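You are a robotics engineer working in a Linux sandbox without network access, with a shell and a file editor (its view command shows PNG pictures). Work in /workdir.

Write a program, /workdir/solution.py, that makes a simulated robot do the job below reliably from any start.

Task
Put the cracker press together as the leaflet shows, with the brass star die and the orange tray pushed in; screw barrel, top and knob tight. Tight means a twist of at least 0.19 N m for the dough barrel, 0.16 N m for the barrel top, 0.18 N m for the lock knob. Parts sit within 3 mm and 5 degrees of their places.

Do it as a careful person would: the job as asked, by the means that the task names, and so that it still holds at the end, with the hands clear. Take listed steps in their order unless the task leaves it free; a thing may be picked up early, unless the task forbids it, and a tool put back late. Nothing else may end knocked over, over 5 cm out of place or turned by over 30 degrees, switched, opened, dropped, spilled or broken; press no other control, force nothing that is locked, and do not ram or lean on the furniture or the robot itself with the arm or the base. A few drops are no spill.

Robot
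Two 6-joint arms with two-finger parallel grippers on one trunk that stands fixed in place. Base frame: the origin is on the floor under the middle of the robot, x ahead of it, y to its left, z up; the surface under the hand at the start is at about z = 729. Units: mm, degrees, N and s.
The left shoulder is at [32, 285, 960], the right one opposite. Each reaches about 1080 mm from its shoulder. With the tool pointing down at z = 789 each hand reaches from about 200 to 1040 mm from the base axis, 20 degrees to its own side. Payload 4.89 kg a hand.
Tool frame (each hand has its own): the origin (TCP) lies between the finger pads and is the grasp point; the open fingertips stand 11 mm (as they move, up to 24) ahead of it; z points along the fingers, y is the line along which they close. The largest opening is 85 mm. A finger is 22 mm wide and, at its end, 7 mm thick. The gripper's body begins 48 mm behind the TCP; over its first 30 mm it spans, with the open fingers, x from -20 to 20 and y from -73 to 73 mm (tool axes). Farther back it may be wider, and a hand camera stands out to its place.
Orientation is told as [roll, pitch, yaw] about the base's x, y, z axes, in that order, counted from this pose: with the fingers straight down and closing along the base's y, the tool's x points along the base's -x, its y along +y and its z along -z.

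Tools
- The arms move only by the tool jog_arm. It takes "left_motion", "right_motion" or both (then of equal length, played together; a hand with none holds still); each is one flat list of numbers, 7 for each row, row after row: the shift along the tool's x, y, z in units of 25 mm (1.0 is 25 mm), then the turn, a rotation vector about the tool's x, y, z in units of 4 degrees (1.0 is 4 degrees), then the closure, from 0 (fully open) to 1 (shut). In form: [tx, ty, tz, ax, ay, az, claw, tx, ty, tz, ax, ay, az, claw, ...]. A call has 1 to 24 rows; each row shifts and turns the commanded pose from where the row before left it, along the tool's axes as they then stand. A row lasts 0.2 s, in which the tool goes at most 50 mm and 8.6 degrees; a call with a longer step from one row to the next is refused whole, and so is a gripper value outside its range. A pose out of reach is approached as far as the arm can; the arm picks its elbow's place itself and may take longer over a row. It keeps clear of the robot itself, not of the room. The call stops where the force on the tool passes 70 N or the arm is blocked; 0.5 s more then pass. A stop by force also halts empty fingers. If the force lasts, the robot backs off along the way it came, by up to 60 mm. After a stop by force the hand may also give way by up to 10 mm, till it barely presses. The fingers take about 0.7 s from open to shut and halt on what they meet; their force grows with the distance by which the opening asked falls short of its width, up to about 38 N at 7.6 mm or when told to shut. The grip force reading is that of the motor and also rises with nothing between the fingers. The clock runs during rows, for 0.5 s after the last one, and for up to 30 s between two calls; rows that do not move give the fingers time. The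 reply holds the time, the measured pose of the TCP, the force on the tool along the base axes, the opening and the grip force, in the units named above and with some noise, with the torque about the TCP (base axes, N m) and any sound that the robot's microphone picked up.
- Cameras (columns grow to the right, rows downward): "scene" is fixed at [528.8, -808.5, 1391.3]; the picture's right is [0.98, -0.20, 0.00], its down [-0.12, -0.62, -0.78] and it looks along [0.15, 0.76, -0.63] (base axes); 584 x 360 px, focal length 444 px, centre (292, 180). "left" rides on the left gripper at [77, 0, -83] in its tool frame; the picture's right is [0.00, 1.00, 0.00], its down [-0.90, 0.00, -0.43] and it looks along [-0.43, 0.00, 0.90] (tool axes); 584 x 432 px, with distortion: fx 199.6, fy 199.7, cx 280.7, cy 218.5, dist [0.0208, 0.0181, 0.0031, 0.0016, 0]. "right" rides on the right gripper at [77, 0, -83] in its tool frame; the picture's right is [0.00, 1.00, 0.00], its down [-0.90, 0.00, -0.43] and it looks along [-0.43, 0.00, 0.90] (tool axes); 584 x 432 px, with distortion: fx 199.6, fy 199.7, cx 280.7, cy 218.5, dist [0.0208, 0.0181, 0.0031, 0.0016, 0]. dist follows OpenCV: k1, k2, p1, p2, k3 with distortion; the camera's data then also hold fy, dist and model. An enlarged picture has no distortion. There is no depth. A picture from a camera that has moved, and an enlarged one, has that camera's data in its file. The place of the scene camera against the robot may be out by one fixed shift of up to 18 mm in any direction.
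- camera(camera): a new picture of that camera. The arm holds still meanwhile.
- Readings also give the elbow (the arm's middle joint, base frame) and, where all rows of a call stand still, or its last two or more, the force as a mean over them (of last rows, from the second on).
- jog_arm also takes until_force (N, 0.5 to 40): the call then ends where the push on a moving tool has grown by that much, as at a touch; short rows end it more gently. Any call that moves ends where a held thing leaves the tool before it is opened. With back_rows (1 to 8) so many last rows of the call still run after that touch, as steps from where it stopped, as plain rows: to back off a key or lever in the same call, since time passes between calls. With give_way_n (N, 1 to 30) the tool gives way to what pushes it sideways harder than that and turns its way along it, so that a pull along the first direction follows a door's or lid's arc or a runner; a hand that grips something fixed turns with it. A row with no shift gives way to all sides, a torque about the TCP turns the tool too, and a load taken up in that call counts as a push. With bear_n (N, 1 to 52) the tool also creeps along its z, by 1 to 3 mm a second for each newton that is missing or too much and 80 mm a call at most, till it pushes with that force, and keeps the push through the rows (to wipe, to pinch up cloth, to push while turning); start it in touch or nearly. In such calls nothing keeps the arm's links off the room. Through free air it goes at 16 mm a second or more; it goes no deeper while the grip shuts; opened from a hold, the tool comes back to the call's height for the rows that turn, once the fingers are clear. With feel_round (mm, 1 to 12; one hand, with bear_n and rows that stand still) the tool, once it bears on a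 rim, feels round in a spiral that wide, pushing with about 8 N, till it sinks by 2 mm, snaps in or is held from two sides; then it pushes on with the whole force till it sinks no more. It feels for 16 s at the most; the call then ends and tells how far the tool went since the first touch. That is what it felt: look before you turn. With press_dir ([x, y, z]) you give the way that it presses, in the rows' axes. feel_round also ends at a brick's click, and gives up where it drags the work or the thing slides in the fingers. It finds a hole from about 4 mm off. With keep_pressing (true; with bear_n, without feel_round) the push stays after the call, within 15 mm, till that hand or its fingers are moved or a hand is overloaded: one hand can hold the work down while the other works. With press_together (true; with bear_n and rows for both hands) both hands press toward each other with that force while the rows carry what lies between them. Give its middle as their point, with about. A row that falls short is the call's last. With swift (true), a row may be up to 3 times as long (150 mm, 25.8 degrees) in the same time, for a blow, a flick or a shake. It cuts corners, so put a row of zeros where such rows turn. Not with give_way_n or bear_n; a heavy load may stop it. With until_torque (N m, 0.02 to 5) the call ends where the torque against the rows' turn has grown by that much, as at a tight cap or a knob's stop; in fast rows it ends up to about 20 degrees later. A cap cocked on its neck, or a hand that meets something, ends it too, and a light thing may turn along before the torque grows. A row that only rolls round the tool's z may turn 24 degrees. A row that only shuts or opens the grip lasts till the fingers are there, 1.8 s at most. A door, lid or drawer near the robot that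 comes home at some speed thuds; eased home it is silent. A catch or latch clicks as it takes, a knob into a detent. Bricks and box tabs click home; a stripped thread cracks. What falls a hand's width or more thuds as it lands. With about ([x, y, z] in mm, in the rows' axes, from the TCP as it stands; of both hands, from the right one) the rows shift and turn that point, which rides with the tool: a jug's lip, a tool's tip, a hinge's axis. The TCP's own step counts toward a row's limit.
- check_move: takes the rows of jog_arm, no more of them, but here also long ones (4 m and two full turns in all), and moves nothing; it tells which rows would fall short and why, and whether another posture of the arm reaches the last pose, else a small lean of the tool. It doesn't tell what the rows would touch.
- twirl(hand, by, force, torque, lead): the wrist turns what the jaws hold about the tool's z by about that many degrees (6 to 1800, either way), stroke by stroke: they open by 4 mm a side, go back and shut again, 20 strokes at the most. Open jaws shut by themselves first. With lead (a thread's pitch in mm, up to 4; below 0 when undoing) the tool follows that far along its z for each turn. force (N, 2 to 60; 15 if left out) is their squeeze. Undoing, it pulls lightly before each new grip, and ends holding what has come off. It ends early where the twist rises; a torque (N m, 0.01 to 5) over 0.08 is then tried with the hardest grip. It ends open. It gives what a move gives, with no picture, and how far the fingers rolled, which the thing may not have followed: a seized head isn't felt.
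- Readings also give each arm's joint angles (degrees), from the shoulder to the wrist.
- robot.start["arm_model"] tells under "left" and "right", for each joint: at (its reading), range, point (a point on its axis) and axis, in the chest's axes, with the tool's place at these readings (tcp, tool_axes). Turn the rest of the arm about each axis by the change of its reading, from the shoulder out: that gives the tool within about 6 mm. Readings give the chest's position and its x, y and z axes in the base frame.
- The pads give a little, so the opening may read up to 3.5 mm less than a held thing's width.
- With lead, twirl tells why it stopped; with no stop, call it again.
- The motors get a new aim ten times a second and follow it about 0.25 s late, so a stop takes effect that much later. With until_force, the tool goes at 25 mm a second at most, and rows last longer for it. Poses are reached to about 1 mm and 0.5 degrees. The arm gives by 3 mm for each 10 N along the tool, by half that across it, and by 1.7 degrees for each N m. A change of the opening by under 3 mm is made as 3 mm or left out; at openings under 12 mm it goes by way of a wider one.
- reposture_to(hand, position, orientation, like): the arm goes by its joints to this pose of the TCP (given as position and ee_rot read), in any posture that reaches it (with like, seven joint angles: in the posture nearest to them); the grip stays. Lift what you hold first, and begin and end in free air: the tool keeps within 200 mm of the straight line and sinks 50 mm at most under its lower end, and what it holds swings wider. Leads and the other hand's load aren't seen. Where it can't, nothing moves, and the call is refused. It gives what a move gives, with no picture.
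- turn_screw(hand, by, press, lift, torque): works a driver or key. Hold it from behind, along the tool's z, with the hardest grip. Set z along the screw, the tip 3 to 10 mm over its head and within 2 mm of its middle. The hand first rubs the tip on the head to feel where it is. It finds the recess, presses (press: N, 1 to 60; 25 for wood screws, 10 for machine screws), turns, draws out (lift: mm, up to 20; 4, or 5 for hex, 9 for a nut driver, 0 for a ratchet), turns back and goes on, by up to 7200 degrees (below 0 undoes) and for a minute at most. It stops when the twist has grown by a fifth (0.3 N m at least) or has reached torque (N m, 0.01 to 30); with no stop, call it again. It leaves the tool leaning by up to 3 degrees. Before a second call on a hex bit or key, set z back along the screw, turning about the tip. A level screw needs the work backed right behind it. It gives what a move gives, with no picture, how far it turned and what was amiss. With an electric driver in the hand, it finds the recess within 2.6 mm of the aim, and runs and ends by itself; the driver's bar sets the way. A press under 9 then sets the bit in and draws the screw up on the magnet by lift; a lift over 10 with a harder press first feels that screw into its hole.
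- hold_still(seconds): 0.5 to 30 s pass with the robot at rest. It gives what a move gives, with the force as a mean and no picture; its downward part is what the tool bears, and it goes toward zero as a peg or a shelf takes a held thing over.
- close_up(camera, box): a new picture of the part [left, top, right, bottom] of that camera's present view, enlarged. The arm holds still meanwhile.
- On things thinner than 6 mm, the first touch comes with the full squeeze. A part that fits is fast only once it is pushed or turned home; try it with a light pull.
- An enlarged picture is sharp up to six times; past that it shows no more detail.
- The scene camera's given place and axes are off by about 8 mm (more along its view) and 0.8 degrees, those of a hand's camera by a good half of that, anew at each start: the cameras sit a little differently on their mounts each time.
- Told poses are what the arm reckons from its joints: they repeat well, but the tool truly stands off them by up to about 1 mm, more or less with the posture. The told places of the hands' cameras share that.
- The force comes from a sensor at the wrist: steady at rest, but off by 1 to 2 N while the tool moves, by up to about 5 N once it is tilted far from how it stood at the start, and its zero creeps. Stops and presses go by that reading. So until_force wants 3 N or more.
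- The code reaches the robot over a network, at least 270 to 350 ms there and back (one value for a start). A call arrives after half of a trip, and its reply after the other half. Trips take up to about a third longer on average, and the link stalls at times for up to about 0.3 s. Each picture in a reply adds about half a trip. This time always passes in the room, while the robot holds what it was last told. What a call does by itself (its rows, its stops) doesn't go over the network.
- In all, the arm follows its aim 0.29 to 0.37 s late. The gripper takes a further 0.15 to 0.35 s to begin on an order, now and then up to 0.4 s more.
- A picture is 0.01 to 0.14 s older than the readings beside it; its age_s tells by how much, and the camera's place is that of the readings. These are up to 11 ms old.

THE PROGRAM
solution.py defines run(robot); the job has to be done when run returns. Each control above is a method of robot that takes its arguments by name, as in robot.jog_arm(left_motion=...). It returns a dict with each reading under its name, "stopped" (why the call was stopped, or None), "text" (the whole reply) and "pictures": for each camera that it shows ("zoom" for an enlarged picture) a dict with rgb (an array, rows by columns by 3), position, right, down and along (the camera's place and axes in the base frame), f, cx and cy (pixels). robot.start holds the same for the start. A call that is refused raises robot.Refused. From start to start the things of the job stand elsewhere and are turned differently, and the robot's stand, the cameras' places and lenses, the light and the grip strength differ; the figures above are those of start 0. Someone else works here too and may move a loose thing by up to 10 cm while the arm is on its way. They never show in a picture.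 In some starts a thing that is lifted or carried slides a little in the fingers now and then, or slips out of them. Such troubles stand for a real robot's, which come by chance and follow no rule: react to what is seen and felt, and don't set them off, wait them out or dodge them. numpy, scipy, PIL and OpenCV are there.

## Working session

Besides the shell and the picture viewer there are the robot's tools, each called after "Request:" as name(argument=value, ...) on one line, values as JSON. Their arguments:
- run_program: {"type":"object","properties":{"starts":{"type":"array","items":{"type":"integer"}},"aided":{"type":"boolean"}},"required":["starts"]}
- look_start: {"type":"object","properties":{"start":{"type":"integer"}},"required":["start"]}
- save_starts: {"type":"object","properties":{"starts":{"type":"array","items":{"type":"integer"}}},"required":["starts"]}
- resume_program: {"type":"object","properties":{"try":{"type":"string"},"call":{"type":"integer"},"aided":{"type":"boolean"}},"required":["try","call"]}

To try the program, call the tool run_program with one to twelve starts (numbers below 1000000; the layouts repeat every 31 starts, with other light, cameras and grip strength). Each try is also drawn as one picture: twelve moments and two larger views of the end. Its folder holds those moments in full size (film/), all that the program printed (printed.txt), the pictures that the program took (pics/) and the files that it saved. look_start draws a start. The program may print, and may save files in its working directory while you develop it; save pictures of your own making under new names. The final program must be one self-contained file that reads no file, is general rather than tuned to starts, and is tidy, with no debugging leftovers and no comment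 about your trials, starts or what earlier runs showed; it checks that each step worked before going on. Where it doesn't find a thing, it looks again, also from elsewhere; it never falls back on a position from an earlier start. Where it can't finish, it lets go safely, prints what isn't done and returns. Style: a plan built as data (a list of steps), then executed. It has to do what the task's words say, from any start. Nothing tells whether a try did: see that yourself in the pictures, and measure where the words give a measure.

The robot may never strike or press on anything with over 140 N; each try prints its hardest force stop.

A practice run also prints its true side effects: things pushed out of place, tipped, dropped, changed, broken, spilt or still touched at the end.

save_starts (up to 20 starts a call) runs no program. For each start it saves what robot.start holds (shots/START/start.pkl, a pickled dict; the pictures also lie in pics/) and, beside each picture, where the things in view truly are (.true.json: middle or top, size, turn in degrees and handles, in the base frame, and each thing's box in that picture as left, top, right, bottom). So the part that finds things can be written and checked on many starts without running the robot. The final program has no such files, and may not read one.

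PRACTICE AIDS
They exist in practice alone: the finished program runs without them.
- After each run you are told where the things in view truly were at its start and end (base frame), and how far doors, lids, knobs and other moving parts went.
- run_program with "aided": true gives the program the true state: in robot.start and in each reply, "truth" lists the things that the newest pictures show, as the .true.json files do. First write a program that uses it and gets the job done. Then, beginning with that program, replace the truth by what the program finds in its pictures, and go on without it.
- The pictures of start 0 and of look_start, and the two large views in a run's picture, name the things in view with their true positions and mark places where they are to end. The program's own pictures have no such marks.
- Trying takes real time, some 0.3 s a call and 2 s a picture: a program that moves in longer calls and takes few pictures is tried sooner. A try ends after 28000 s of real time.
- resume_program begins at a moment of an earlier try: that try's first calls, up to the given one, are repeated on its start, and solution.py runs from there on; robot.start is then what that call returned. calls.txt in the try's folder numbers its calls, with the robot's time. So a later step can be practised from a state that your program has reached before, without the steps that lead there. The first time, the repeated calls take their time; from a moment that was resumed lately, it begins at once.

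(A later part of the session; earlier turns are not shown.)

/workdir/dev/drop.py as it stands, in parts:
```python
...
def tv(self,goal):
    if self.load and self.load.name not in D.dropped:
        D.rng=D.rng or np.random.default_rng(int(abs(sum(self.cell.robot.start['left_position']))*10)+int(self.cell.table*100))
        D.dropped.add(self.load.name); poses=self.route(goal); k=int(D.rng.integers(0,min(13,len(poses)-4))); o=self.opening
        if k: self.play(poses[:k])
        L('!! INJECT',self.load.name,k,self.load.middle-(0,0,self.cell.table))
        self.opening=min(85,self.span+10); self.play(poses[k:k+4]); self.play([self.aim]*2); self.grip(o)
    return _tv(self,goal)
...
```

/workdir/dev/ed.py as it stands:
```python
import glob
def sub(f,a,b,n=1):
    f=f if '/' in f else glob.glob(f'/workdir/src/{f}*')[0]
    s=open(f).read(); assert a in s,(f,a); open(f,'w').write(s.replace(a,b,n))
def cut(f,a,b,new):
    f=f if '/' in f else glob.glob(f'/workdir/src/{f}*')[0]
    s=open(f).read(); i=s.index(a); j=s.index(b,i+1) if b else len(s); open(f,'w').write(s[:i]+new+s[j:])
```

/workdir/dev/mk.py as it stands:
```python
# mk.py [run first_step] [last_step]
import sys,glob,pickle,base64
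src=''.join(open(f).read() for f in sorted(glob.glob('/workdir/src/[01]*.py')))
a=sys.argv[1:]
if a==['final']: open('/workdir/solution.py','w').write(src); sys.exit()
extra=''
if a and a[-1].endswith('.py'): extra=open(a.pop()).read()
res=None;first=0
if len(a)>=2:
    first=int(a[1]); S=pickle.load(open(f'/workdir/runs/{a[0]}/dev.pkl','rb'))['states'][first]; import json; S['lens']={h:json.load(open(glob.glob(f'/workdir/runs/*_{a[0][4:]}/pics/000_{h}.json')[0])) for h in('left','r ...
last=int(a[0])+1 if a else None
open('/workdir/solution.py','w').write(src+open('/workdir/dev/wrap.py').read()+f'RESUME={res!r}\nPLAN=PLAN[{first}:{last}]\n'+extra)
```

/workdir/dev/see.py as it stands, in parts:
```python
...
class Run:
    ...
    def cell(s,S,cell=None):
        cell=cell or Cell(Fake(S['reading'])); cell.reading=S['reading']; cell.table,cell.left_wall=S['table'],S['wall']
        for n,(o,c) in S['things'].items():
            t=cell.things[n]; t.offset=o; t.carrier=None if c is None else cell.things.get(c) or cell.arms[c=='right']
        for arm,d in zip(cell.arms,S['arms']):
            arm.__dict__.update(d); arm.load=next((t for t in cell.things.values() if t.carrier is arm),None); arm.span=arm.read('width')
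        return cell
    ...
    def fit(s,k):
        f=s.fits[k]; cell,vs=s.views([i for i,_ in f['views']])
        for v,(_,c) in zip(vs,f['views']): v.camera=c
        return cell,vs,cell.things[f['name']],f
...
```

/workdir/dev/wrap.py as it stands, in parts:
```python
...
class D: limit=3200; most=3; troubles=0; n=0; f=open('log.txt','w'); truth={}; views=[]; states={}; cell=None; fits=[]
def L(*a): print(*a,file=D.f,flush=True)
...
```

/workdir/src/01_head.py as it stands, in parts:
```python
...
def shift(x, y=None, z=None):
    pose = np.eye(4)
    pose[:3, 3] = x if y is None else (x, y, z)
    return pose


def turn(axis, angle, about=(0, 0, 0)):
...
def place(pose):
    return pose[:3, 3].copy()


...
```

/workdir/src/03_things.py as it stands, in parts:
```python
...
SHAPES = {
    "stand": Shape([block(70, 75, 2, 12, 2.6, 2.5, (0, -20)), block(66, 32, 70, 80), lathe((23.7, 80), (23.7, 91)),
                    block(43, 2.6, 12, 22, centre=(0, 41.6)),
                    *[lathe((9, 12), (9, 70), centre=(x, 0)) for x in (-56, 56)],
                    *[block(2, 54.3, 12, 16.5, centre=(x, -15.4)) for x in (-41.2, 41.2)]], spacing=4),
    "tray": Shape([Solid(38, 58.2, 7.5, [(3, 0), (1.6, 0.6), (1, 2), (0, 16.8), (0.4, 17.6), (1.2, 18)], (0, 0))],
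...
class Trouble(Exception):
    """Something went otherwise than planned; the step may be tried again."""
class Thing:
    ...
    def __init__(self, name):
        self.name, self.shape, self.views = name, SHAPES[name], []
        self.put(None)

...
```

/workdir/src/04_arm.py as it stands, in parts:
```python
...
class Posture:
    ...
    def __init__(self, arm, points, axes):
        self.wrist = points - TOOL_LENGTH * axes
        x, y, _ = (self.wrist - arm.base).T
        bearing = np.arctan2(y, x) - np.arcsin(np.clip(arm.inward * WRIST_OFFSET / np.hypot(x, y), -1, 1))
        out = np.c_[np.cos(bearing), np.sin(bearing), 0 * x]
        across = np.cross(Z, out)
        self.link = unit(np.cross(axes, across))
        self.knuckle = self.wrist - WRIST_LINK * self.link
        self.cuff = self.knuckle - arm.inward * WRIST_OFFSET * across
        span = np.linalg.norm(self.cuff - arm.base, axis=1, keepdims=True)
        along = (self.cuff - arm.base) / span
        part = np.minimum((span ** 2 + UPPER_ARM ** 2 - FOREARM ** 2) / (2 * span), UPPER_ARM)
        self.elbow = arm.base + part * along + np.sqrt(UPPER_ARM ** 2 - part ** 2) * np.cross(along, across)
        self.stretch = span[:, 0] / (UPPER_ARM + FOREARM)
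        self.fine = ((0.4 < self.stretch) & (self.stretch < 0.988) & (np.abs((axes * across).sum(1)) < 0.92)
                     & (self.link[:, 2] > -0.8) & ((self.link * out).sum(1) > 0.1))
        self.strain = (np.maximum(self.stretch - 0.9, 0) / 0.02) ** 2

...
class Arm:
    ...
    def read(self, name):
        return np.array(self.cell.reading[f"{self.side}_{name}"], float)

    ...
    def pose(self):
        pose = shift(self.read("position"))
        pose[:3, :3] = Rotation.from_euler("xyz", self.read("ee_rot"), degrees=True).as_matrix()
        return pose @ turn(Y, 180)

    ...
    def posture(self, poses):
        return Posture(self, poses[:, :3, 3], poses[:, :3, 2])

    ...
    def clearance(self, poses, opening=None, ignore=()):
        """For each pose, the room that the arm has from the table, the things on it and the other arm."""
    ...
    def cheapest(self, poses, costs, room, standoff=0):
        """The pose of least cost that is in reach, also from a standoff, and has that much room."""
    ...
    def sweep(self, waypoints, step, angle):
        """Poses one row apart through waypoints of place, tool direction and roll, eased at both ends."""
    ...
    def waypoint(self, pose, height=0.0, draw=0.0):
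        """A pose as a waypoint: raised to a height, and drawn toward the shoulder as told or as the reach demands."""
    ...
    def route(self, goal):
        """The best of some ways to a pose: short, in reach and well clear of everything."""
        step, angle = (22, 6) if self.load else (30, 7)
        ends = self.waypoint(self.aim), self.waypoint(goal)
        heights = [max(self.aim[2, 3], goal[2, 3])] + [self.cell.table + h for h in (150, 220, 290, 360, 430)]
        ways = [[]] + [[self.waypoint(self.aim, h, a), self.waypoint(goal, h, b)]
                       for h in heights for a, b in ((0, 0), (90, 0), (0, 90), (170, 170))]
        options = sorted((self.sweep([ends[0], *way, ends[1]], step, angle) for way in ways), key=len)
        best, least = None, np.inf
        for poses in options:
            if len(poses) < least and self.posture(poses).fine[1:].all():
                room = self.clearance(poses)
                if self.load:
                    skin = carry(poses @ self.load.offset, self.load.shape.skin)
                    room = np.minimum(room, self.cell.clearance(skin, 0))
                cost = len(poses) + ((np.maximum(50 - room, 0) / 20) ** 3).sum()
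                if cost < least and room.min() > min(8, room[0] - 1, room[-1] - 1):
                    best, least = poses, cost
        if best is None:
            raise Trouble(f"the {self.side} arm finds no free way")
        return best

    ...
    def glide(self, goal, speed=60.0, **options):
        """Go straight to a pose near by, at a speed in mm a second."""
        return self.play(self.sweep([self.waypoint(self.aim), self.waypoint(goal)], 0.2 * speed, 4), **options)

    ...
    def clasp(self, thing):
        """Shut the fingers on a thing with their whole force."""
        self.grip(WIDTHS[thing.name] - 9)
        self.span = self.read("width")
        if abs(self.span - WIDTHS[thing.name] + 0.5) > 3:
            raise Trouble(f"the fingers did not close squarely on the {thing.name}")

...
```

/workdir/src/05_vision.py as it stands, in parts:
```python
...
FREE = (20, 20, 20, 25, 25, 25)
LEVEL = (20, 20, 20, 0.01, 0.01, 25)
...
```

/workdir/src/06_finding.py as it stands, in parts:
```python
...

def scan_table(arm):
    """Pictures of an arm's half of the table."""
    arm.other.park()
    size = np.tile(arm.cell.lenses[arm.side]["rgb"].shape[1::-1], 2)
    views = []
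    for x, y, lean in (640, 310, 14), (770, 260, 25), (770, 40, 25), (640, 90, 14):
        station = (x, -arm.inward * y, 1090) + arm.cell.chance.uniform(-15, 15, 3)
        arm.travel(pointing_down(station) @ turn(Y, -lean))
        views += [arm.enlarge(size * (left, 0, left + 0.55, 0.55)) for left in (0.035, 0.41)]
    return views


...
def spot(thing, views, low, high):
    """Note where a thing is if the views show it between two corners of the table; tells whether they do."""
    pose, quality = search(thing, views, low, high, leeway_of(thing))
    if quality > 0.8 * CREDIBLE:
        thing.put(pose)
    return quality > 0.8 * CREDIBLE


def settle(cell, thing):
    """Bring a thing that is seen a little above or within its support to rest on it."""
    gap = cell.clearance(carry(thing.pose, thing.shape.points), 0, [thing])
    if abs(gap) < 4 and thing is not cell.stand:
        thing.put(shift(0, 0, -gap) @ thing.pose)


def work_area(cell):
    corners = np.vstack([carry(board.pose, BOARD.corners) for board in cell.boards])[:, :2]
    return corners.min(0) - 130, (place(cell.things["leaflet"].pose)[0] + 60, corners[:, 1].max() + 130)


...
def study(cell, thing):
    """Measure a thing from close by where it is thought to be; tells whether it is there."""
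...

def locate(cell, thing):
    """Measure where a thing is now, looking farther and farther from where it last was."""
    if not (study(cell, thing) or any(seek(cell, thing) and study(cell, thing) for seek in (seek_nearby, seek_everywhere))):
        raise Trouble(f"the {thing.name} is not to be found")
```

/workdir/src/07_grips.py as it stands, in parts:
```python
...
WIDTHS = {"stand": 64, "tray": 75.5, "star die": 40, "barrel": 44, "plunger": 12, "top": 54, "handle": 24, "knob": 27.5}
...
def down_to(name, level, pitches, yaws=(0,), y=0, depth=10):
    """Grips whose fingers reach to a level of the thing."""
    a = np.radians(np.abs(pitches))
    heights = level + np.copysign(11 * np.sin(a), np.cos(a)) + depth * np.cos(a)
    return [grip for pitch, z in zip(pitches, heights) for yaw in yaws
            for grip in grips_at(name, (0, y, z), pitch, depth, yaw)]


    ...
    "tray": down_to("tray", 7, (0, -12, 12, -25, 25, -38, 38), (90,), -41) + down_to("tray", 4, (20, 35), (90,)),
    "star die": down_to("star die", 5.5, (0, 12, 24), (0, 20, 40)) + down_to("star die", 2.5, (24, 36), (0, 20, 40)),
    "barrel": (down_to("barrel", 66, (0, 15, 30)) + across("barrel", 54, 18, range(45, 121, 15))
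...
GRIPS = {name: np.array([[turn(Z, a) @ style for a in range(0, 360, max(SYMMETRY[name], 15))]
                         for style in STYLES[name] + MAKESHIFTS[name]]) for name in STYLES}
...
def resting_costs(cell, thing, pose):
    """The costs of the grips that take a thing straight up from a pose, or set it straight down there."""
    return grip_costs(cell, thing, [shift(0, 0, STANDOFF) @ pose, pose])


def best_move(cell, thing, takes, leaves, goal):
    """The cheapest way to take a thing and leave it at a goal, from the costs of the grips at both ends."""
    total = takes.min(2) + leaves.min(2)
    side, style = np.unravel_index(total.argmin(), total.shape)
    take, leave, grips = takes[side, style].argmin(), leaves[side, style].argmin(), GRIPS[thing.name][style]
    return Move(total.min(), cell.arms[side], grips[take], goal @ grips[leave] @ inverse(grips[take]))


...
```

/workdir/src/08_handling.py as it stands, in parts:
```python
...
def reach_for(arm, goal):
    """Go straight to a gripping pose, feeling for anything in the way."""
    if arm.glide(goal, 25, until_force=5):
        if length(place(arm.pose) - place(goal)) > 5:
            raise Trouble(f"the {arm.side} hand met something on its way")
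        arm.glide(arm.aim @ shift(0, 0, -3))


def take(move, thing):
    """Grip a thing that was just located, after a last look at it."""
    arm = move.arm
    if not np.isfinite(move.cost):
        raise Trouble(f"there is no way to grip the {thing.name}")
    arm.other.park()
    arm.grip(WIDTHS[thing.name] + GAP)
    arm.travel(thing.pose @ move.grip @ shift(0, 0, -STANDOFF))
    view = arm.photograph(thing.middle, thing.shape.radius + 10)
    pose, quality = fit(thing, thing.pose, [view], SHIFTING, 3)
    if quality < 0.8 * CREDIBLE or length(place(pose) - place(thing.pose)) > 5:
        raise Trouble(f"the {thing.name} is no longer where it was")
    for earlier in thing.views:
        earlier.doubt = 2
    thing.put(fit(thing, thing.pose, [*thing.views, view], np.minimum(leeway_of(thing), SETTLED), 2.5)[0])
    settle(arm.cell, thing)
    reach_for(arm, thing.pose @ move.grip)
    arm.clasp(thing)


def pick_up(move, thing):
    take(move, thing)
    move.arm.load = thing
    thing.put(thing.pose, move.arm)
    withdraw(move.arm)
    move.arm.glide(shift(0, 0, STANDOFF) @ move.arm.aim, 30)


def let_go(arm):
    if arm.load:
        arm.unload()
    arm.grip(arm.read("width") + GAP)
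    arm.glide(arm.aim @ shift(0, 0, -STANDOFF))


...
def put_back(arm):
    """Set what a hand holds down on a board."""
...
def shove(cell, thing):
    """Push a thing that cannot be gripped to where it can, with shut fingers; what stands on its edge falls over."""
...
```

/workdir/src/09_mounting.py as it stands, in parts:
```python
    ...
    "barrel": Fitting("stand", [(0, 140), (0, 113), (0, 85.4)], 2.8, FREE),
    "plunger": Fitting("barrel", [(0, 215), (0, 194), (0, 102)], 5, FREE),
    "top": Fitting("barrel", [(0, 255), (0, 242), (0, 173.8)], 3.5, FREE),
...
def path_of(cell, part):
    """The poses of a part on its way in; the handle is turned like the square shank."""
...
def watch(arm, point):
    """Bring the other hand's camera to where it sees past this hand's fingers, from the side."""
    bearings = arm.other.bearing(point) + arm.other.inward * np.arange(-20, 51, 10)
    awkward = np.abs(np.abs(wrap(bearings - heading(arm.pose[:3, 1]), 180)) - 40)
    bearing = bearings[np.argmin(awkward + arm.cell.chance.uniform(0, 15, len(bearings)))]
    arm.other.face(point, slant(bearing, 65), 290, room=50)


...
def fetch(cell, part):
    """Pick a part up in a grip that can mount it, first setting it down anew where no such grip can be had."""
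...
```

```bash
cd /workdir && for r in runs/040_*; do echo -n "$r: "; grep INJECT $r/log.txt | sed 's/!! INJECT //; s/\[.* \([0-9.]\+\) *\]/z\1/' | tr '\n' ';'; echo; done; for r in runs/03[5-9]_* runs/040_*; do awk -v r=$r '/INJECT/{inj=1} /^!!.*slipped/{ if(!inj) print r, $3,$4, "|", substr(p,1,75), "|", substr(p,index(p," w "),150); inj=0} {p=$0}' $r/log.txt 2>/dev/null; done | sed 's/  */ /g; s/runs.//' | cut -c1-150
```

```text
runs/040_start158: tray 3 z109.2;star die 12 z136.2;barrel 6 z187.;plunger 8 z274.8;top 3 z111.9;handle 10 z258.3;knob 11 z164.9;
runs/040_start159: tray 1 z73.7;star die 3 z106.7;barrel 5 z145.2;
runs/040_start161: tray 4 z129.1;star die 8 z137.2;barrel 9 z151.1;plunger 0 z123.2;top 5 z137.6;handle 9 z152.7;knob 12 z152.6;
runs/040_start162: barrel 1 z82.3;tray 9 z133.9;star die 12 z129.5;plunger 11 z189.8;top 9 z227.6;handle 8 z207.;knob 12 z150.5;
runs/040_start163: tray 12 z78.9;star die 6 z128.5;barrel 7 z207.3;plunger 4 z114.3;top 3 z108.;handle 4 z130.9;knob 2 z85.4;
runs/040_start164: tray 3 z92.5;star die 3 z106.5;barrel 2 z100.1;plunger 9 z189.4;top 10 z265.;handle 5 z150.2;knob 0 z57.9;
runs/040_start168: tray 9 z137.5;star die 3 z107.6;barrel 8 z210.5;
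runs/040_start169: tray 4 z130.8;star die 6 z137.1;barrel 2 z99.6;plunger 10 z203.;top 5 z155.5;
038_start127 tray slipped | 83 220s r pick_up.glide 12 [ 752.1 -248.1 58.5] [ 0.5 -11.5 134.4] F [-0 | w 67.2 stopped in row 6 (right hand): the held 
038_start131 tray slipped | 85 231s l pick_up.glide 12 [876.5 231.2 73.9] [-0.2 0.5 42.4] F [ 0.3 -0. | w 66.4 stopped in row 9 (left hand): the held 
039_start135 star die | 100 274s l pick_up.glide 12 [806.3 283.1 78.4] [ 0. 11.5 53.8] F [-0.6 -0 | w 28.8 stopped in row 9 (left hand): the held thin
039_start136 star die | 102 272s l pick_up.glide 12 [865.5 360.7 83.7] [ 0.1 -0.4 47.4] F [ 0.1 -0 | w 28.8 stopped in row 12 (left hand): the held th
039_start136 star die | 120 322s l pick_up.glide 12 [866.2 361.7 81.1] [ 0.4 0. -135.4] F [ | w 28.8 stopped in row 10 (left hand): the held thing lef
039_start136 star die | 138 369s l pick_up.glide 12 [865.4 361.6 61.3] [ 0.1 0. -38. ] F [ 0.2 | w 30.7 stopped in row 6 (left hand): the held thing l
039_start136 barrel slipped | 212 584s l pick_up.glide 12 [790.5 -6.7 89.1] [-0.8 48.9 89.3] F [ 0. 0 | w 33.5 stopped in row 12 (left hand): the held
039_start136 barrel slipped | 244 680s l pick_up.glide 12 [789.1 0.8 88.8] [ 1. 48.9 94.1] F [-0.3 0 | w 35.6 stopped in row 12 (left hand): the held 
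039_start136 handle slipped | 497 1336s l pick_up.glide 12 [690.3 30.5 73.3] [-0.5 14.9 62.6] F [-0.5 - | w 15.2 stopped in row 8 (left hand): the hel
040_start161 top slipped | 502 1317s r tv.travel 5 [ 633.1 -217.5 92.6] [-0.8 44.8 89.4] F [ 0.8 -0. | w 44.9 stopped in row 5 (right hand): the held 
040_start164 plunger slipped | 396 1036s l pick_up.glide 12 [768.5 39.1 150.2] [ -6.8 -5.4 -101. ] F [ | w 2.8 stopped in row 10 (left hand): the held
```

```bash
cd /workdir && export W=135; bash dev/lg 040_start163 2 | grep -v 'pin_down stand' | uniq -f 3 | head -32; for a in "164 1" "169 2"; do set -- $a; echo == $a; sed -n "/^== $2 /,/no free way/p" runs/040_start$1/log.txt | tail -7 | sed 's/  */ /g' | cut -c1-140; done; bash dev/lg 040_start164 5 | grep -B9 "not sit"
```

```text
== 2 lay the star die in the ring 110 cpu 29
111 301s l tv.travel 17 [788.6 285.9 248.9] [9. -24.4 -75.1] F [0.1 -0.6 1.] Tz 0.01 w 84.8 
113 305s l tv.travel 16 [728. 117.2 189.3] [29.3 31.8 -91.9] F [-0.7 0.1 -0.8] Tz -0.12 w 84.8 
115 311s l tv.travel 18 [814.8 458.7 143.7] [7.3 -24.7 -69.2] F [0.2 -0.5 0.7] Tz 0.01 w 84.8 
117 316s l tv.travel 19 [818. 347.6 93.3] [33.9 22.4 -57.5] F [-0.6 0.4 -1.1] Tz -0.12 w 84.8 
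 #50 pin_down star die q 0.88 [835.6 449.6 11.7] tilt 22.4 yaw 120.5 err [0.6 -2.4 0.6] tilt 23 yaw -178.0
 #51 pin_down star die q 0.88 [835.6 449.6 11.7] tilt 22.4 yaw 120.6 err [0.6 -2.4 0.6] tilt 23 yaw -178.0
 #52 pin_down star die q 0.31 [836.4 449.5 11.4] tilt 0.0 yaw 121.9 err [1.4 -2.5 0.3] tilt 23 yaw -178.0
120 325s l tv.travel 22 [851. 452.8 84.4] [-2. 10.1 2.3] F [-0.2 -1. 1.4] Tz -0.04 w 52.9 
 #53 take star die q 0.89 [836.6 450.5 13.3] tilt 22.4 yaw 120.6 err [1.6 -1.5 2.2] tilt 23 yaw -178.0
 #54 take star die q 0.90 [836.5 450.5 13.1] tilt 22.5 yaw 120.4 err [1.5 -1.5 2.] tilt 23 yaw -178.0
122 329s l reach_for.glide 13 [843.1 451.8 35.7] [-1.9 10.6 2.3] F [-0.2 -1. 1.4] Tz -0.03 w 52.9 5 
123 331s l clasp.grip 1 [843.8 452. 39.8] [-1.8 10.6 2.3] F [1.4 0.4 8.9] Tz -0.03 w 31.1 0.8 
!! the fingers did not close squarely on the star die
124 333s l let_go.grip 1 [843.8 452. 40.] [-1.8 10.7 2.3] F [0.9 -0.3 1.] Tz -0.02 w 44.0 
126 341s l tv.travel 20 [429.3 401. 347.3] [-0.1 0.1 0.] F [0.7 -0.1 0.5] Tz -0.03 w 44.0 
127 345s l tv.travel 18 [855.8 344.5 228.3] [-31.6 -5.6 -5.5] F [-0.3 -0.6 1.6] Tz 0.02 w 44.0 
129 351s l tv.travel 20 [797.9 98. 207.2] [35.4 14.1 -45.2] F [-1.2 -0.2 -0.7] Tz -0.13 w 44.0 
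131 357s l tv.travel 24 [852.5 486.3 139.3] [-17.9 -20.8 -26.7] F [0.7 -0.8 1.1] Tz -0.04 w 44.0 
133 362s l tv.travel 17 [826.5 351.7 99.9] [35.3 15.5 -48.9] F [-0.6 0.9 -1.8] Tz -0.14 w 44.0 
 #58 pin_down star die q 0.87 [839.2 449.5 10.6] tilt 18.7 yaw 122.2 err [1.2 -1.5 0.5] tilt 20 yaw -177.0
 #59 pin_down star die q 0.87 [839.2 449.5 10.5] tilt 18.7 yaw 122.1 err [1.2 -1.5 0.5] tilt 20 yaw -177.0
 #60 pin_down star die q 0.40 [839.3 449.5 7.9] tilt 0.0 yaw 122.0 err [1.3 -1.5 -2.2] tilt 20 yaw -177.0
136 371s l tv.travel 22 [850.6 447.3 84.3] [4.8 6.2 22.9] F [-0.5 -0.4 0.8] Tz -0.01 w 52.9 
 #61 take star die q 0.90 [839.7 450.2 12.4] tilt 18.7 yaw 122.1 err [1.7 -0.8 2.3] tilt 20 yaw -177.0
 #62 take star die q 0.90 [839.6 450.2 12.3] tilt 18.9 yaw 122.0 err [1.6 -0.8 2.2] tilt 20 yaw -177.0
138 375s l reach_for.glide 13 [845.3 450.6 35.2] [4.8 6.1 22.9] F [0.3 -0.4 1.3] Tz -0.01 w 52.9 5 
139 378s l clasp.grip 1 [846.2 450.4 39.7] [4.6 6.2 23.1] F [-0.5 1.1 2.6] Tz -0.01 w 31.1 0.0  1 : the held thing left the tool
!! the fingers did not close squarely on the star die
140 379s l let_go.grip 1 [846.1 450. 39.1] [4.6 6.1 23.1] F [0. -0.1 0.5] Tz -0.02 w 44.0 
142 387s l tv.travel 20 [430.2 399.8 348.5] [0.2 0.2 0.3] F [0.5 -0.3 0.7] Tz -0.03 w 44.0 
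143 391s l tv.travel 18 [858.8 355.5 220.5] [-34.1 1.6 4.9] F [0.8 -1.1 1.2] Tz -0.06 w 44.0 
== 164 1
 #44 take tray q 0.90 [817.6 292.7 17. ] tilt 6.9 yaw 27.3 err [ 0.6 -0.3 0.2] true tilt 7 yaw -153.0
100 271s l reach_for.glide 14 [836. 258.4 32.8] [ 3.2 6. 117.8] F [-0.4 -0.2 0.5] Tz 0.01 w 84.8 5 
101 273s l clasp.grip 1 [835.8 258.5 33.3] [ 2.7 6. 117.7] F [ 0.3 -0.1 0.7] Tz 0.0 w 76.0 24.3 
102 276s l pick_up.glide 12 [836. 258.2 83.3] [ 2.7 6. 117.7] F [-0.3 0.1 -0.5] Tz 0.0 w 76.0 
103 282s l tv.travel 24 [623.4 56.9 150.4] [-1.8 0.5 22.4] F [-0.3 -0.1 0. ] Tz 0.02 w 76.0 
104 285s l tv.travel 9 [581.7 -16.4 126.6] [ -0.8 -0.3 -10.3] F [ 0.3 -0.2 0. ] Tz 0.02 w 76.0 
!! the right arm finds no free way
== 169 2
 #71 take star die q 0.90 [738.1 71.9 13.3] tilt 20.6 yaw 124.7 err [-0.9 0.9 -0.4] true tilt 21 yaw 2.0
 #72 take star die q 0.88 [738.2 72. 13. ] tilt 20.7 yaw 124.7 err [-0.8 1. -0.7] true tilt 21 yaw 2.0
180 502s l reach_for.glide 14 [742.4 76.8 34.9] [ 7.8 7.1 82.8] F [0.6 1.5 0.3] Tz 0.0 w 53.2 5 
181 505s l clasp.grip 1 [742.5 76.8 35.1] [ 7.8 7.1 82.8] F [0.4 1.4 0.2] Tz 0.0 w 39.2 41.5 
182 508s l pick_up.glide 12 [742.1 76.9 85.2] [ 7.8 7.1 82.8] F [ 0.5 0.9 -0.9] Tz -0.03 w 39.2 
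183 512s l tv.travel 16 [658.5 -38.5 159.6] [ -0.2 -11.8 79.6] F [-0.1 -0.3 -0.3] Tz -0.02 w 39.2 
!! the right arm finds no free way
426 1122s l lower.glide 24 [752.8 -49.1 213.2] [0.2 -14.4 -10.1] F [0.8 0.2 -1.] Tz 0.01 w 11.6 4 
427 1124s l lower.glide 5 [752. -48.7 211.5] [0.2 -14.4 -10.6] F [0.6 0. 0.2] Tz 0.01 w 11.6 4  4 : TOUCH
428 1126s l insert.lower 5 [751.8 -48.7 211.5] [0.2 -14.5 -10.6] F [0. 0.2 5.] Tz 0.02 w 11.6 6 
429 1128s l let_go.grip 1 [751.9 -48.7 211.5] [0.2 -14.5 -10.6] F [0.5 0.3 -0.2] Tz 0.0 w 25.2 
431 1136s l tv.travel 23 [428.6 399.1 347.7] [-0.1 -0.1 0.2] F [0.4 0.3 0.4] Tz 0.04 w 25.2 
432 1140s r tv.travel 17 [632.3 45.8 306.1] [-48.1 -4.9 57.9] F [-1. -0.6 -1.2] Tz 0.09 w 56.0 
434 1146s r tv.travel 21 [753.9 -185.8 323.3] [39.7 -22.2 14.2] F [-1.3 1.9 1.2] Tz -0.14 w 56.0 
 #150 anchor_views barrel q 0.73 [754. -48.6 130.5] tilt 0.0 yaw 118.9 err [0. -0.6 -0.3] tilt 0 yaw -127.0
 #151 confirm plunger q 0.54 [753.8 -46.9 166.4] tilt 1.8 yaw 65.6 err [0.8 1.1 0.6] tilt 0 yaw -116.0
!! the plunger does not sit in its place
```

```bash
cd /workdir && cat > tmp/t.py <<'E'
__name__='x'
exec(open('/workdir/dev/see.py').read())
for run,k,pos,rot,name in (('040_start164',44,(581.7,-16.4,126.6),(-0.8,-0.3,-10.3),'tray'),('040_start169',72,(658.5,-38.5,159.6),(-0.2,-11.8,79.6),'star die')):
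    R=Run(run); cell,vs,th,f=R.fit(k); a,b=cell.arms
    cell.reading['left_position']=np.add(pos,cell.table*Z); cell.reading['left_ee_rot']=rot; a.aim=a.pose
    def travel(goal):
        P=b.posture(goal[None])
        try: r=len(b.route(goal))
        except Trouble:
            ps=b.sweep([b.waypoint(b.aim),b.waypoint(goal)],30,7); Q=b.posture(ps); r=('NO',Q.stretch.min().round(2),Q.fine.all(),b.clearance(ps).min().round(),Q.link[~Q.fine][:1])
        print(place(goal),goal[:3,2],P.stretch,P.link,r)
    b.travel=travel
    for _ in range(6): watch(a,place(path_of(cell,th)[1]))
E
python tmp/t.py
```

```text
[ 595.33 -191.09  874.56] [ 0.26  0.82 -0.52] [0.44] [[ 0.97 -0.22  0.15]] 18
[ 573.57 -161.47  902.77] [ 0.35  0.7  -0.62] [0.4] [[ 0.91 -0.1   0.4 ]] 19
[ 595.33 -191.09  874.56] [ 0.26  0.82 -0.52] [0.44] [[ 0.97 -0.22  0.15]] 18
[ 595.33 -191.09  874.56] [ 0.26  0.82 -0.52] [0.44] [[ 0.97 -0.22  0.15]] 18
[ 573.57 -161.47  902.77] [ 0.35  0.7  -0.62] [0.4] [[ 0.91 -0.1   0.4 ]] 19
[ 573.57 -161.47  902.77] [ 0.35  0.7  -0.62] [0.4] [[ 0.91 -0.1   0.4 ]] 19
[502.86 -53.22 960.88] [ 0.81  0.19 -0.56] [0.4] [[0.49 0.32 0.81]] ('NO', np.float64(0.36), np.False_, np.float64(50.0), array([[0.9 , 0.07, 0.43]]))
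[ 605.31 -171.53  972.14] [ 0.37  0.69 -0.62] [0.46] [[ 0.9  -0.1   0.42]] 17
[502.86 -53.22 960.88] [ 0.81  0.19 -0.56] [0.4] [[0.49 0.32 0.81]] ('NO', np.float64(0.36), np.False_, np.float64(50.0), array([[0.9 , 0.07, 0.43]]))
[488.73 -25.47 943.28] [ 0.88  0.05 -0.48] [0.44] [[0.42 0.39 0.82]] 30
[502.86 -53.22 960.88] [ 0.81  0.19 -0.56] [0.4] [[0.49 0.32 0.81]] ('NO', np.float64(0.36), np.False_, np.float64(50.0), array([[0.9 , 0.07, 0.43]]))
[488.73 -25.47 943.28] [ 0.88  0.05 -0.48] [0.44] [[0.42 0.39 0.82]] 30
```

```bash
cd /workdir && cat > tmp/e.py <<'E'
exec(open('/workdir/dev/ed.py').read())
sub('04','self.strain = (np.maximum(self.stretch - 0.9, 0) / 0.02) ** 2','self.strain = ((self.stretch - np.clip(self.stretch, 0.47, 0.9)) / 0.02) ** 2')
sub('04','(0, 90), (170, 170))','(0, 90), (170, 170), (-90, -40))')
E
python tmp/e.py; python tmp/t.py; S=420 C=2 python dev/see.py 040_start164 151
```

```text
[ 601.75 -164.6   906.4 ] [ 0.24  0.68 -0.69] [0.47] [[ 0.97 -0.09  0.24]] 19
[ 581.04 -172.7   893.71] [ 0.33  0.73 -0.6 ] [0.41] [[ 0.93 -0.14  0.34]] 18
[ 601.75 -164.6   906.4 ] [ 0.24  0.68 -0.69] [0.47] [[ 0.97 -0.09  0.24]] 19
[ 601.75 -164.6   906.4 ] [ 0.24  0.68 -0.69] [0.47] [[ 0.97 -0.09  0.24]] 19
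[ 581.04 -172.7   893.71] [ 0.33  0.73 -0.6 ] [0.41] [[ 0.93 -0.14  0.34]] 18
[ 581.04 -172.7   893.71] [ 0.33  0.73 -0.6 ] [0.41] [[ 0.93 -0.14  0.34]] 18
[502.86 -53.22 960.88] [ 0.81  0.19 -0.56] [0.4] [[0.49 0.32 0.81]] 25
[ 605.31 -171.53  972.14] [ 0.37  0.69 -0.62] [0.46] [[ 0.9  -0.1   0.42]] 17
[502.86 -53.22 960.88] [ 0.81  0.19 -0.56] [0.4] [[0.49 0.32 0.81]] 25
[491.04 -12.18 944.69] [ 0.86  0.01 -0.51] [0.47] [[0.46 0.45 0.77]] 31
[502.86 -53.22 960.88] [ 0.81  0.19 -0.56] [0.4] [[0.49 0.32 0.81]] 25
[491.04 -12.18 944.69] [ 0.86  0.01 -0.51] [0.47] [[0.46 0.45 0.77]] 31
```

View /workdir/tmp/a.png

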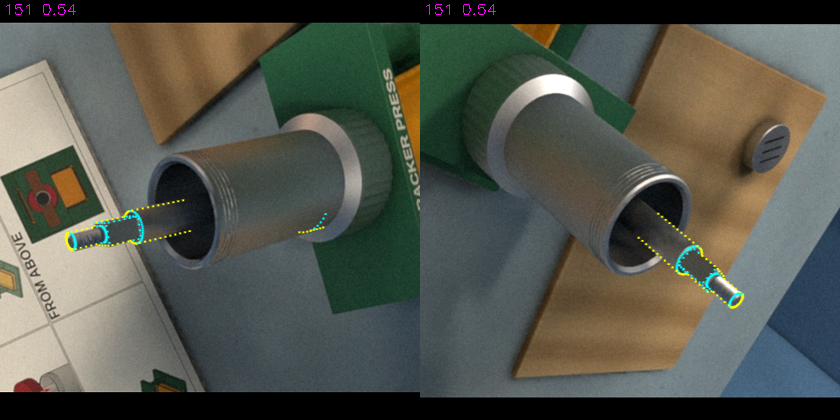

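```bash
cd /workdir && cat > tmp/e.py <<'E'
exec(open('/workdir/dev/ed.py').read())
sub('09','(0, 102)], 5, FREE)','(0, 102)], 5, LEVEL)')
sub('07','down_to("star die", 5.5,','down_to("star die", 5,')
sub('03','''        self.name, self.shape, self.views = name, SHAPES[name], []
''','''        self.name, self.shape = name, SHAPES[name]
        self.views, self.fumbles = [], 0
''')
sub('08','''    reach_for(arm, thing.pose @ move.grip)
    arm.clasp(thing)
''','''    reach_for(arm, thing.pose @ move.grip @ shift(0, 0, 1.5 * (thing.fumbles % 3)))
    thing.fumbles += 1
    arm.clasp(thing)
    thing.fumbles = 0
''')
sub('08','"""Grip a thing that was just located, after a last look at it."""','"""Grip a thing that was just located, after a last look at it; where the fingers have missed it, reach deeper."""')
sub('06','''def scan_table(arm):
    """Pictures of an arm's half of the table."""''','''def scan_table(arm, outward=0):
    """Pictures of an arm's half of the table, or of a stretch that far out from it."""''')
sub('06','-arm.inward * y, 1090)','-arm.inward * (y + outward), 1090)')
cut('06','def locate(',None,'''def seek_afar(cell, thing):
    low, high = work_area(cell)
    return spot(thing, scan_table(cell.arms[1], 380), low - (0, 380), (high[0], low[1]))


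def locate(cell, thing):
    """Measure where a thing is now, looking farther and farther from where it last was."""
    searches = seek_nearby, seek_everywhere, seek_afar
    if not (study(cell, thing) or any(seek(cell, thing) and study(cell, thing) for seek in searches)):
        raise Trouble(f"the {thing.name} is not to be found")
''')
E
python tmp/e.py; cat > dev/side.py <<'E'
D.limit=6000; D.most=8
def upset(cell,name):
    part=cell.things[name]; locate(cell,part); settle(cell,part)
    takes=resting_costs(cell,part,part.pose)
    if name!='handle':
        pit=np.degrees(np.arccos(-GRIPS[name][...,2,2])); takes=np.where(pit>34,takes,np.inf)
    move=best_move(cell,part,takes,takes,part.pose); arm=move.arm; m=part.middle
    pick_up(move,part); h=arm.aim
    if name=='handle': goals=[shift(0,0,-dz)@turn(part.pose[:3,0],a,part.middle)@h for a in(55,-55) for dz in (35,25,15)]; goals=[turn(Z,b,m)@g for g in goals for b in range(0,360,30)]
    else: goals=[shift(0,0,-dz)@turn(Z,b,m)@turn(h[:3,1],a,part.middle)@h for dz in (50-WIDTHS[name]/2+part.shape.height/2-1,25) for a in(90,-90) for b in cell.chance.permutation(12)*30]
    goal=arm.cheapest(np.array(goals),np.arange(len(goals)),0.5,50)
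    arm.travel(shift(0,0,40)@goal); arm.glide(goal,15,until_force=4); let_go(arm)
def refetch(cell,name):
    part=cell.things[name]; locate(cell,part); move=fetch(cell,part); L('!! FETCHED',name); put_back(move.arm)
def push(cell,name):
    part=cell.things[name]; locate(cell,part); settle(cell,part); shove(cell,part); locate(cell,part)
PLAN=PLAN[:1]+[('stand',position_stand)]+[s for n in('handle','star die','knob','top') for s in((f'upset {n}',upset,n),(f'refetch {n}',refetch,n))]+[('push die',push,'star die'),('push barrel',push,'barrel')]
PLAN0=PLAN
E
python dev/mk.py dev/side.py
```

```text
(no output)
```

Request:
run_program(starts=[189,195,200], aided=true)

```text
start 189: the program ran to its end; ended at 828 s after 291 calls; force stops 0; side effects: none; picture: runs/041_start189/film.png
truly, at the start (base frame, mm): press stand middle [828.0, 33.0, 776.0], turned -9.0 degrees; catch tray middle [852.0, 342.0, 747.0], turned 155.0 degrees; star die middle [736.0, 241.0, 745.0], turned -99.0 degrees; plunger middle [822.0, 193.0, 804.0], turned 101.0 degrees; plunger handle middle [604.0, -295.0, 746.0], turned 60.0 degrees; dough barrel middle [876.0, -252.0, 760.0], turned -118.0 degrees; barrel top middle [612.0, -168.0, 749.0], turned -108.0 degrees; lock knob middle [791.0, -305.0, 747.0], turned -9.0 degrees; press parts board middle [726.0, -237.0, 734.0], turned -87.0 degrees; ribbon die middle [677.0, 313.0, 745.0], turned -68.0 degrees; press parts board middle [764.0, 263.0, 734.0], turned -93.0 degrees; brown mailer left inner wall middle [695.0, -507.0, 732.0], turned to 0.0 degrees (shut 90.0, open 0.0); brown mailer left wall top middle [695.0, -537.0, 732.0], turned to 0.0 degrees (shut 90.0, open 0.0); brown mailer left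 front ear middle [609.0, -570.0, 732.0], turned to -0.0 degrees (shut 90.0, open 0.0); brown mailer left outer wall middle [696.0, -567.0, 732.0], turned to 0.0 degrees (shut 90.0, open 0.0)
truly, at the end (base frame, mm): press stand middle [811.0, 46.0, 776.0], turned -10.0 degrees; catch tray middle [852.0, 342.0, 747.0], turned 155.0 degrees; star die middle [696.0, 247.0, 745.0], turned 59.0 degrees; plunger middle [822.0, 193.0, 804.0], turned 101.0 degrees; plunger handle middle [675.0, 223.0, 746.0], turned 138.0 degrees; dough barrel middle [919.0, -230.0, 756.0], turned 20.0 degrees; barrel top middle [623.0, -182.0, 749.0], turned -108.0 degrees; lock knob middle [704.0, -170.0, 747.0], turned 141.0 degrees; ribbon die middle [677.0, 313.0, 745.0], turned -68.0 degrees; brown mailer left front ear middle [609.0, -570.0, 732.0], turned to -0.0 degrees (shut 90.0, open 0.0)
truly, parts that move: brown mailer left inner wall turns from 90 (shut) to 0 (open) degrees: 0 at the start, 0 to 0 on the way, 0 at the end; brown mailer left wall top turns from 90 (shut) to 0 (open) degrees: 0 at the start, 0 to 0 on the way, 0 at the end; brown mailer left front ear turns from 90 (shut) to 0 (open) degrees: -0 at the start, -0 to -0 on the way, -0 at the end; brown mailer left outer wall turns from 90 (shut) to 0 (open) degrees: 0 at the start, 0 to 0 on the way, 0 at the end; brown mailer left back ear turns from 90 (shut) to 0 (open) degrees: 0 at the start, 0 to 0 on the way, 0 at the end; brown mailer front wall turns from 90 (shut) to 0 (open) degrees: 0 at the start, 0 to 0 on the way, 0 at the end; brown mailer left lid wing turns from 90 (shut) to 0 (open) degrees: 0 at the start, 0 to 0 on the way, 0 at the end; brown mailer back wall turns from 90 (shut)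 to 0 (open) degrees: -0 at the start, -0 to -0 on the way, -0 at the end
refetch star die: the star die slipped out of the fingers
The press is assembled.

start 195: the program ran to its end; ended at 910 s after 322 calls; force stops 0; side effects: none; picture: runs/041_start195/film.png
truly, at the start (base frame, mm): press stand middle [734.0, -44.0, 772.0], turned -100.0 degrees; catch tray middle [859.0, 290.0, 743.0], turned -153.0 degrees; star die middle [731.0, 166.0, 741.0], turned 158.0 degrees; plunger middle [849.0, 161.0, 800.0], turned -176.0 degrees; plunger handle middle [697.0, -249.0, 742.0], turned -51.0 degrees; dough barrel middle [887.0, -174.0, 756.0], turned -164.0 degrees; barrel top middle [809.0, -271.0, 745.0], turned 56.0 degrees; lock knob middle [735.0, -346.0, 743.0], turned -65.0 degrees; ribbon die middle [741.0, 237.0, 741.0], turned -65.0 degrees; press parts board middle [831.0, 192.0, 730.0], turned -90.0 degrees; press parts board middle [812.0, -252.0, 730.0], turned -94.0 degrees; brown mailer left inner wall middle [755.0, -562.0, 728.0], turned to 0.0 degrees (shut 90.0, open 0.0); brown mailer left front ear middle [667.0, -624.0, 728.0], turned to -0.0 degrees (shut 90.0, open 0.0); brown mailer left wall top middle [754.0, -592.0, 728.0], turned to 0.0 degrees (shut 90.0, open 0.0); brown mailer left outer wall middle [754.0, -622.0, 728.0], turned to 0.0 degrees (shut 90.0, open 0.0)
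truly, at the end (base frame, mm): press stand middle [734.0, -44.0, 772.0], turned -100.0 degrees; catch tray middle [859.0, 290.0, 743.0], turned -153.0 degrees; star die middle [685.0, 149.0, 739.0], turned 58.0 degrees; plunger middle [849.0, 161.0, 800.0], turned -176.0 degrees; plunger handle middle [714.0, -226.0, 742.0], turned -90.0 degrees; dough barrel middle [876.0, -177.0, 756.0], turned -167.0 degrees; barrel top middle [811.0, -271.0, 745.0], turned 55.0 degrees; lock knob middle [795.0, -190.0, 748.0], turned -180.0 degrees
truly, parts that move: brown mailer left inner wall turns from 90 (shut) to 0 (open) degrees: 0 at the start, 0 to 0 on the way, 0 at the end; brown mailer left front ear turns from 90 (shut) to 0 (open) degrees: -0 at the start, -0 to -0 on the way, -0 at the end; brown mailer left wall top turns from 90 (shut) to 0 (open) degrees: 0 at the start, 0 to 0 on the way, 0 at the end; brown mailer left outer wall turns from 90 (shut) to 0 (open) degrees: 0 at the start, 0 to 0 on the way, 0 at the end; brown mailer left back ear turns from 90 (shut) to 0 (open) degrees: 0 at the start, 0 to 0 on the way, 0 at the end; brown mailer left lid wing turns from 90 (shut) to 0 (open) degrees: 0 at the start, 0 to 0 on the way, 0 at the end; brown mailer front wall turns from 90 (shut) to 0 (open) degrees: 0 at the start, 0 to 0 on the way, 0 at the end
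upset handle: the handle slipped out of the fingers
upset handle: the handle slipped out of the fingers
The press is assembled.

start 200: the program ran to its end; ended at 1163 s after 406 calls; force stops 0; side effects: none; picture: runs/041_start200/film.png
truly, at the start (base frame, mm): press stand middle [749.0, -15.0, 769.0], turned 165.0 degrees; catch tray middle [912.0, 297.0, 740.0], turned -103.0 degrees; star die middle [750.0, 109.0, 737.0], turned 4.0 degrees; plunger middle [809.0, 168.0, 796.0], turned -87.0 degrees; plunger handle middle [623.0, -249.0, 739.0], turned -110.0 degrees; dough barrel middle [847.0, -308.0, 752.0], turned 99.0 degrees; barrel top middle [758.0, -322.0, 742.0], turned 132.0 degrees; lock knob middle [604.0, -156.0, 739.0], turned -140.0 degrees; brown mailer left inner wall middle [659.0, -537.0, 724.0], turned to 0.0 degrees (shut 90.0, open 0.0); ribbon die middle [736.0, 244.0, 737.0], turned -62.0 degrees; brown mailer left wall top middle [656.0, -566.0, 724.0], turned to 0.0 degrees (shut 90.0, open 0.0); brown mailer left front ear middle [566.0, -590.0, 724.0], turned to -0.0 degrees (shut 90.0, open 0.0); brown mailer left outer wall middle [653.0, -596.0, 724.0], turned to 0.0 degrees (shut 90.0, open 0.0); press parts board middle [720.0, -222.0, 727.0], turned -92.0 degrees; brown mailer left back ear middle [739.0, -608.0, 724.0], turned to 0.0 degrees (shut 90.0, open 0.0); press parts board middle [829.0, 204.0, 727.0], turned -87.0 degrees
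truly, at the end (base frame, mm): press stand middle [660.0, -15.0, 769.0], turned 179.0 degrees; catch tray middle [912.0, 297.0, 740.0], turned -103.0 degrees; star die middle [733.0, 139.0, 737.0], turned 180.0 degrees; plunger middle [809.0, 168.0, 796.0], turned -87.0 degrees; plunger handle middle [679.0, -221.0, 739.0], turned 90.0 degrees; dough barrel middle [847.0, -308.0, 752.0], turned 99.0 degrees; barrel top middle [640.0, -397.0, 723.0], turned -114.0 degrees; lock knob middle [632.0, -154.0, 739.0], turned -66.0 degrees; brown mailer left front ear middle [566.0, -590.0, 724.0], turned to -0.0 degrees (shut 90.0, open 0.0); brown mailer left inner wall middle [659.0, -537.0, 724.0], turned to 0.0 degrees (shut 90.0, open 0.0)
truly, parts that move: brown mailer left inner wall turns from 90 (shut) to 0 (open) degrees: 0 at the start, 0 to 0 on the way, 0 at the end; brown mailer left wall top turns from 90 (shut) to 0 (open) degrees: 0 at the start, 0 to 0 on the way, 0 at the end; brown mailer left front ear turns from 90 (shut) to 0 (open) degrees: -0 at the start, -0 to -0 on the way, -0 at the end; brown mailer left outer wall turns from 90 (shut) to 0 (open) degrees: 0 at the start, 0 to 0 on the way, 0 at the end; brown mailer left back ear turns from 90 (shut) to 0 (open) degrees: 0 at the start, 0 to 0 on the way, 0 at the end; brown mailer left lid wing turns from 90 (shut) to 0 (open) degrees: 0 at the start, 0 to 0 on the way, 0 at the end; brown mailer back wall turns from 90 (shut) to 0 (open) degrees: -0 at the start, -0 to -0 on the way, -0 at the end; brown mailer front wall turns from 90 (shut) to 0 (open) degrees: 0 at the start, 0 to 0 on the way, 0 at the end
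refetch handle: the handle slipped out of the fingers
refetch star die: the star die slipped out of the fingers
refetch star die: the star die slipped out of the fingers
refetch star die: the star die slipped out of the fingers
refetch knob: the knob slipped out of the fingers
refetch top: there is no way to get at the top
refetch top: there is no way to get at the top
refetch top: there is no way to get at the top
refetch top: there is no way to get at the top
refetch top: there is no way to get at the top
refetch top: there is no way to get at the top
refetch top: there is no way to get at the top
refetch top: there is no way to get at the top
Not done: refetch top; push die; push barrel
```

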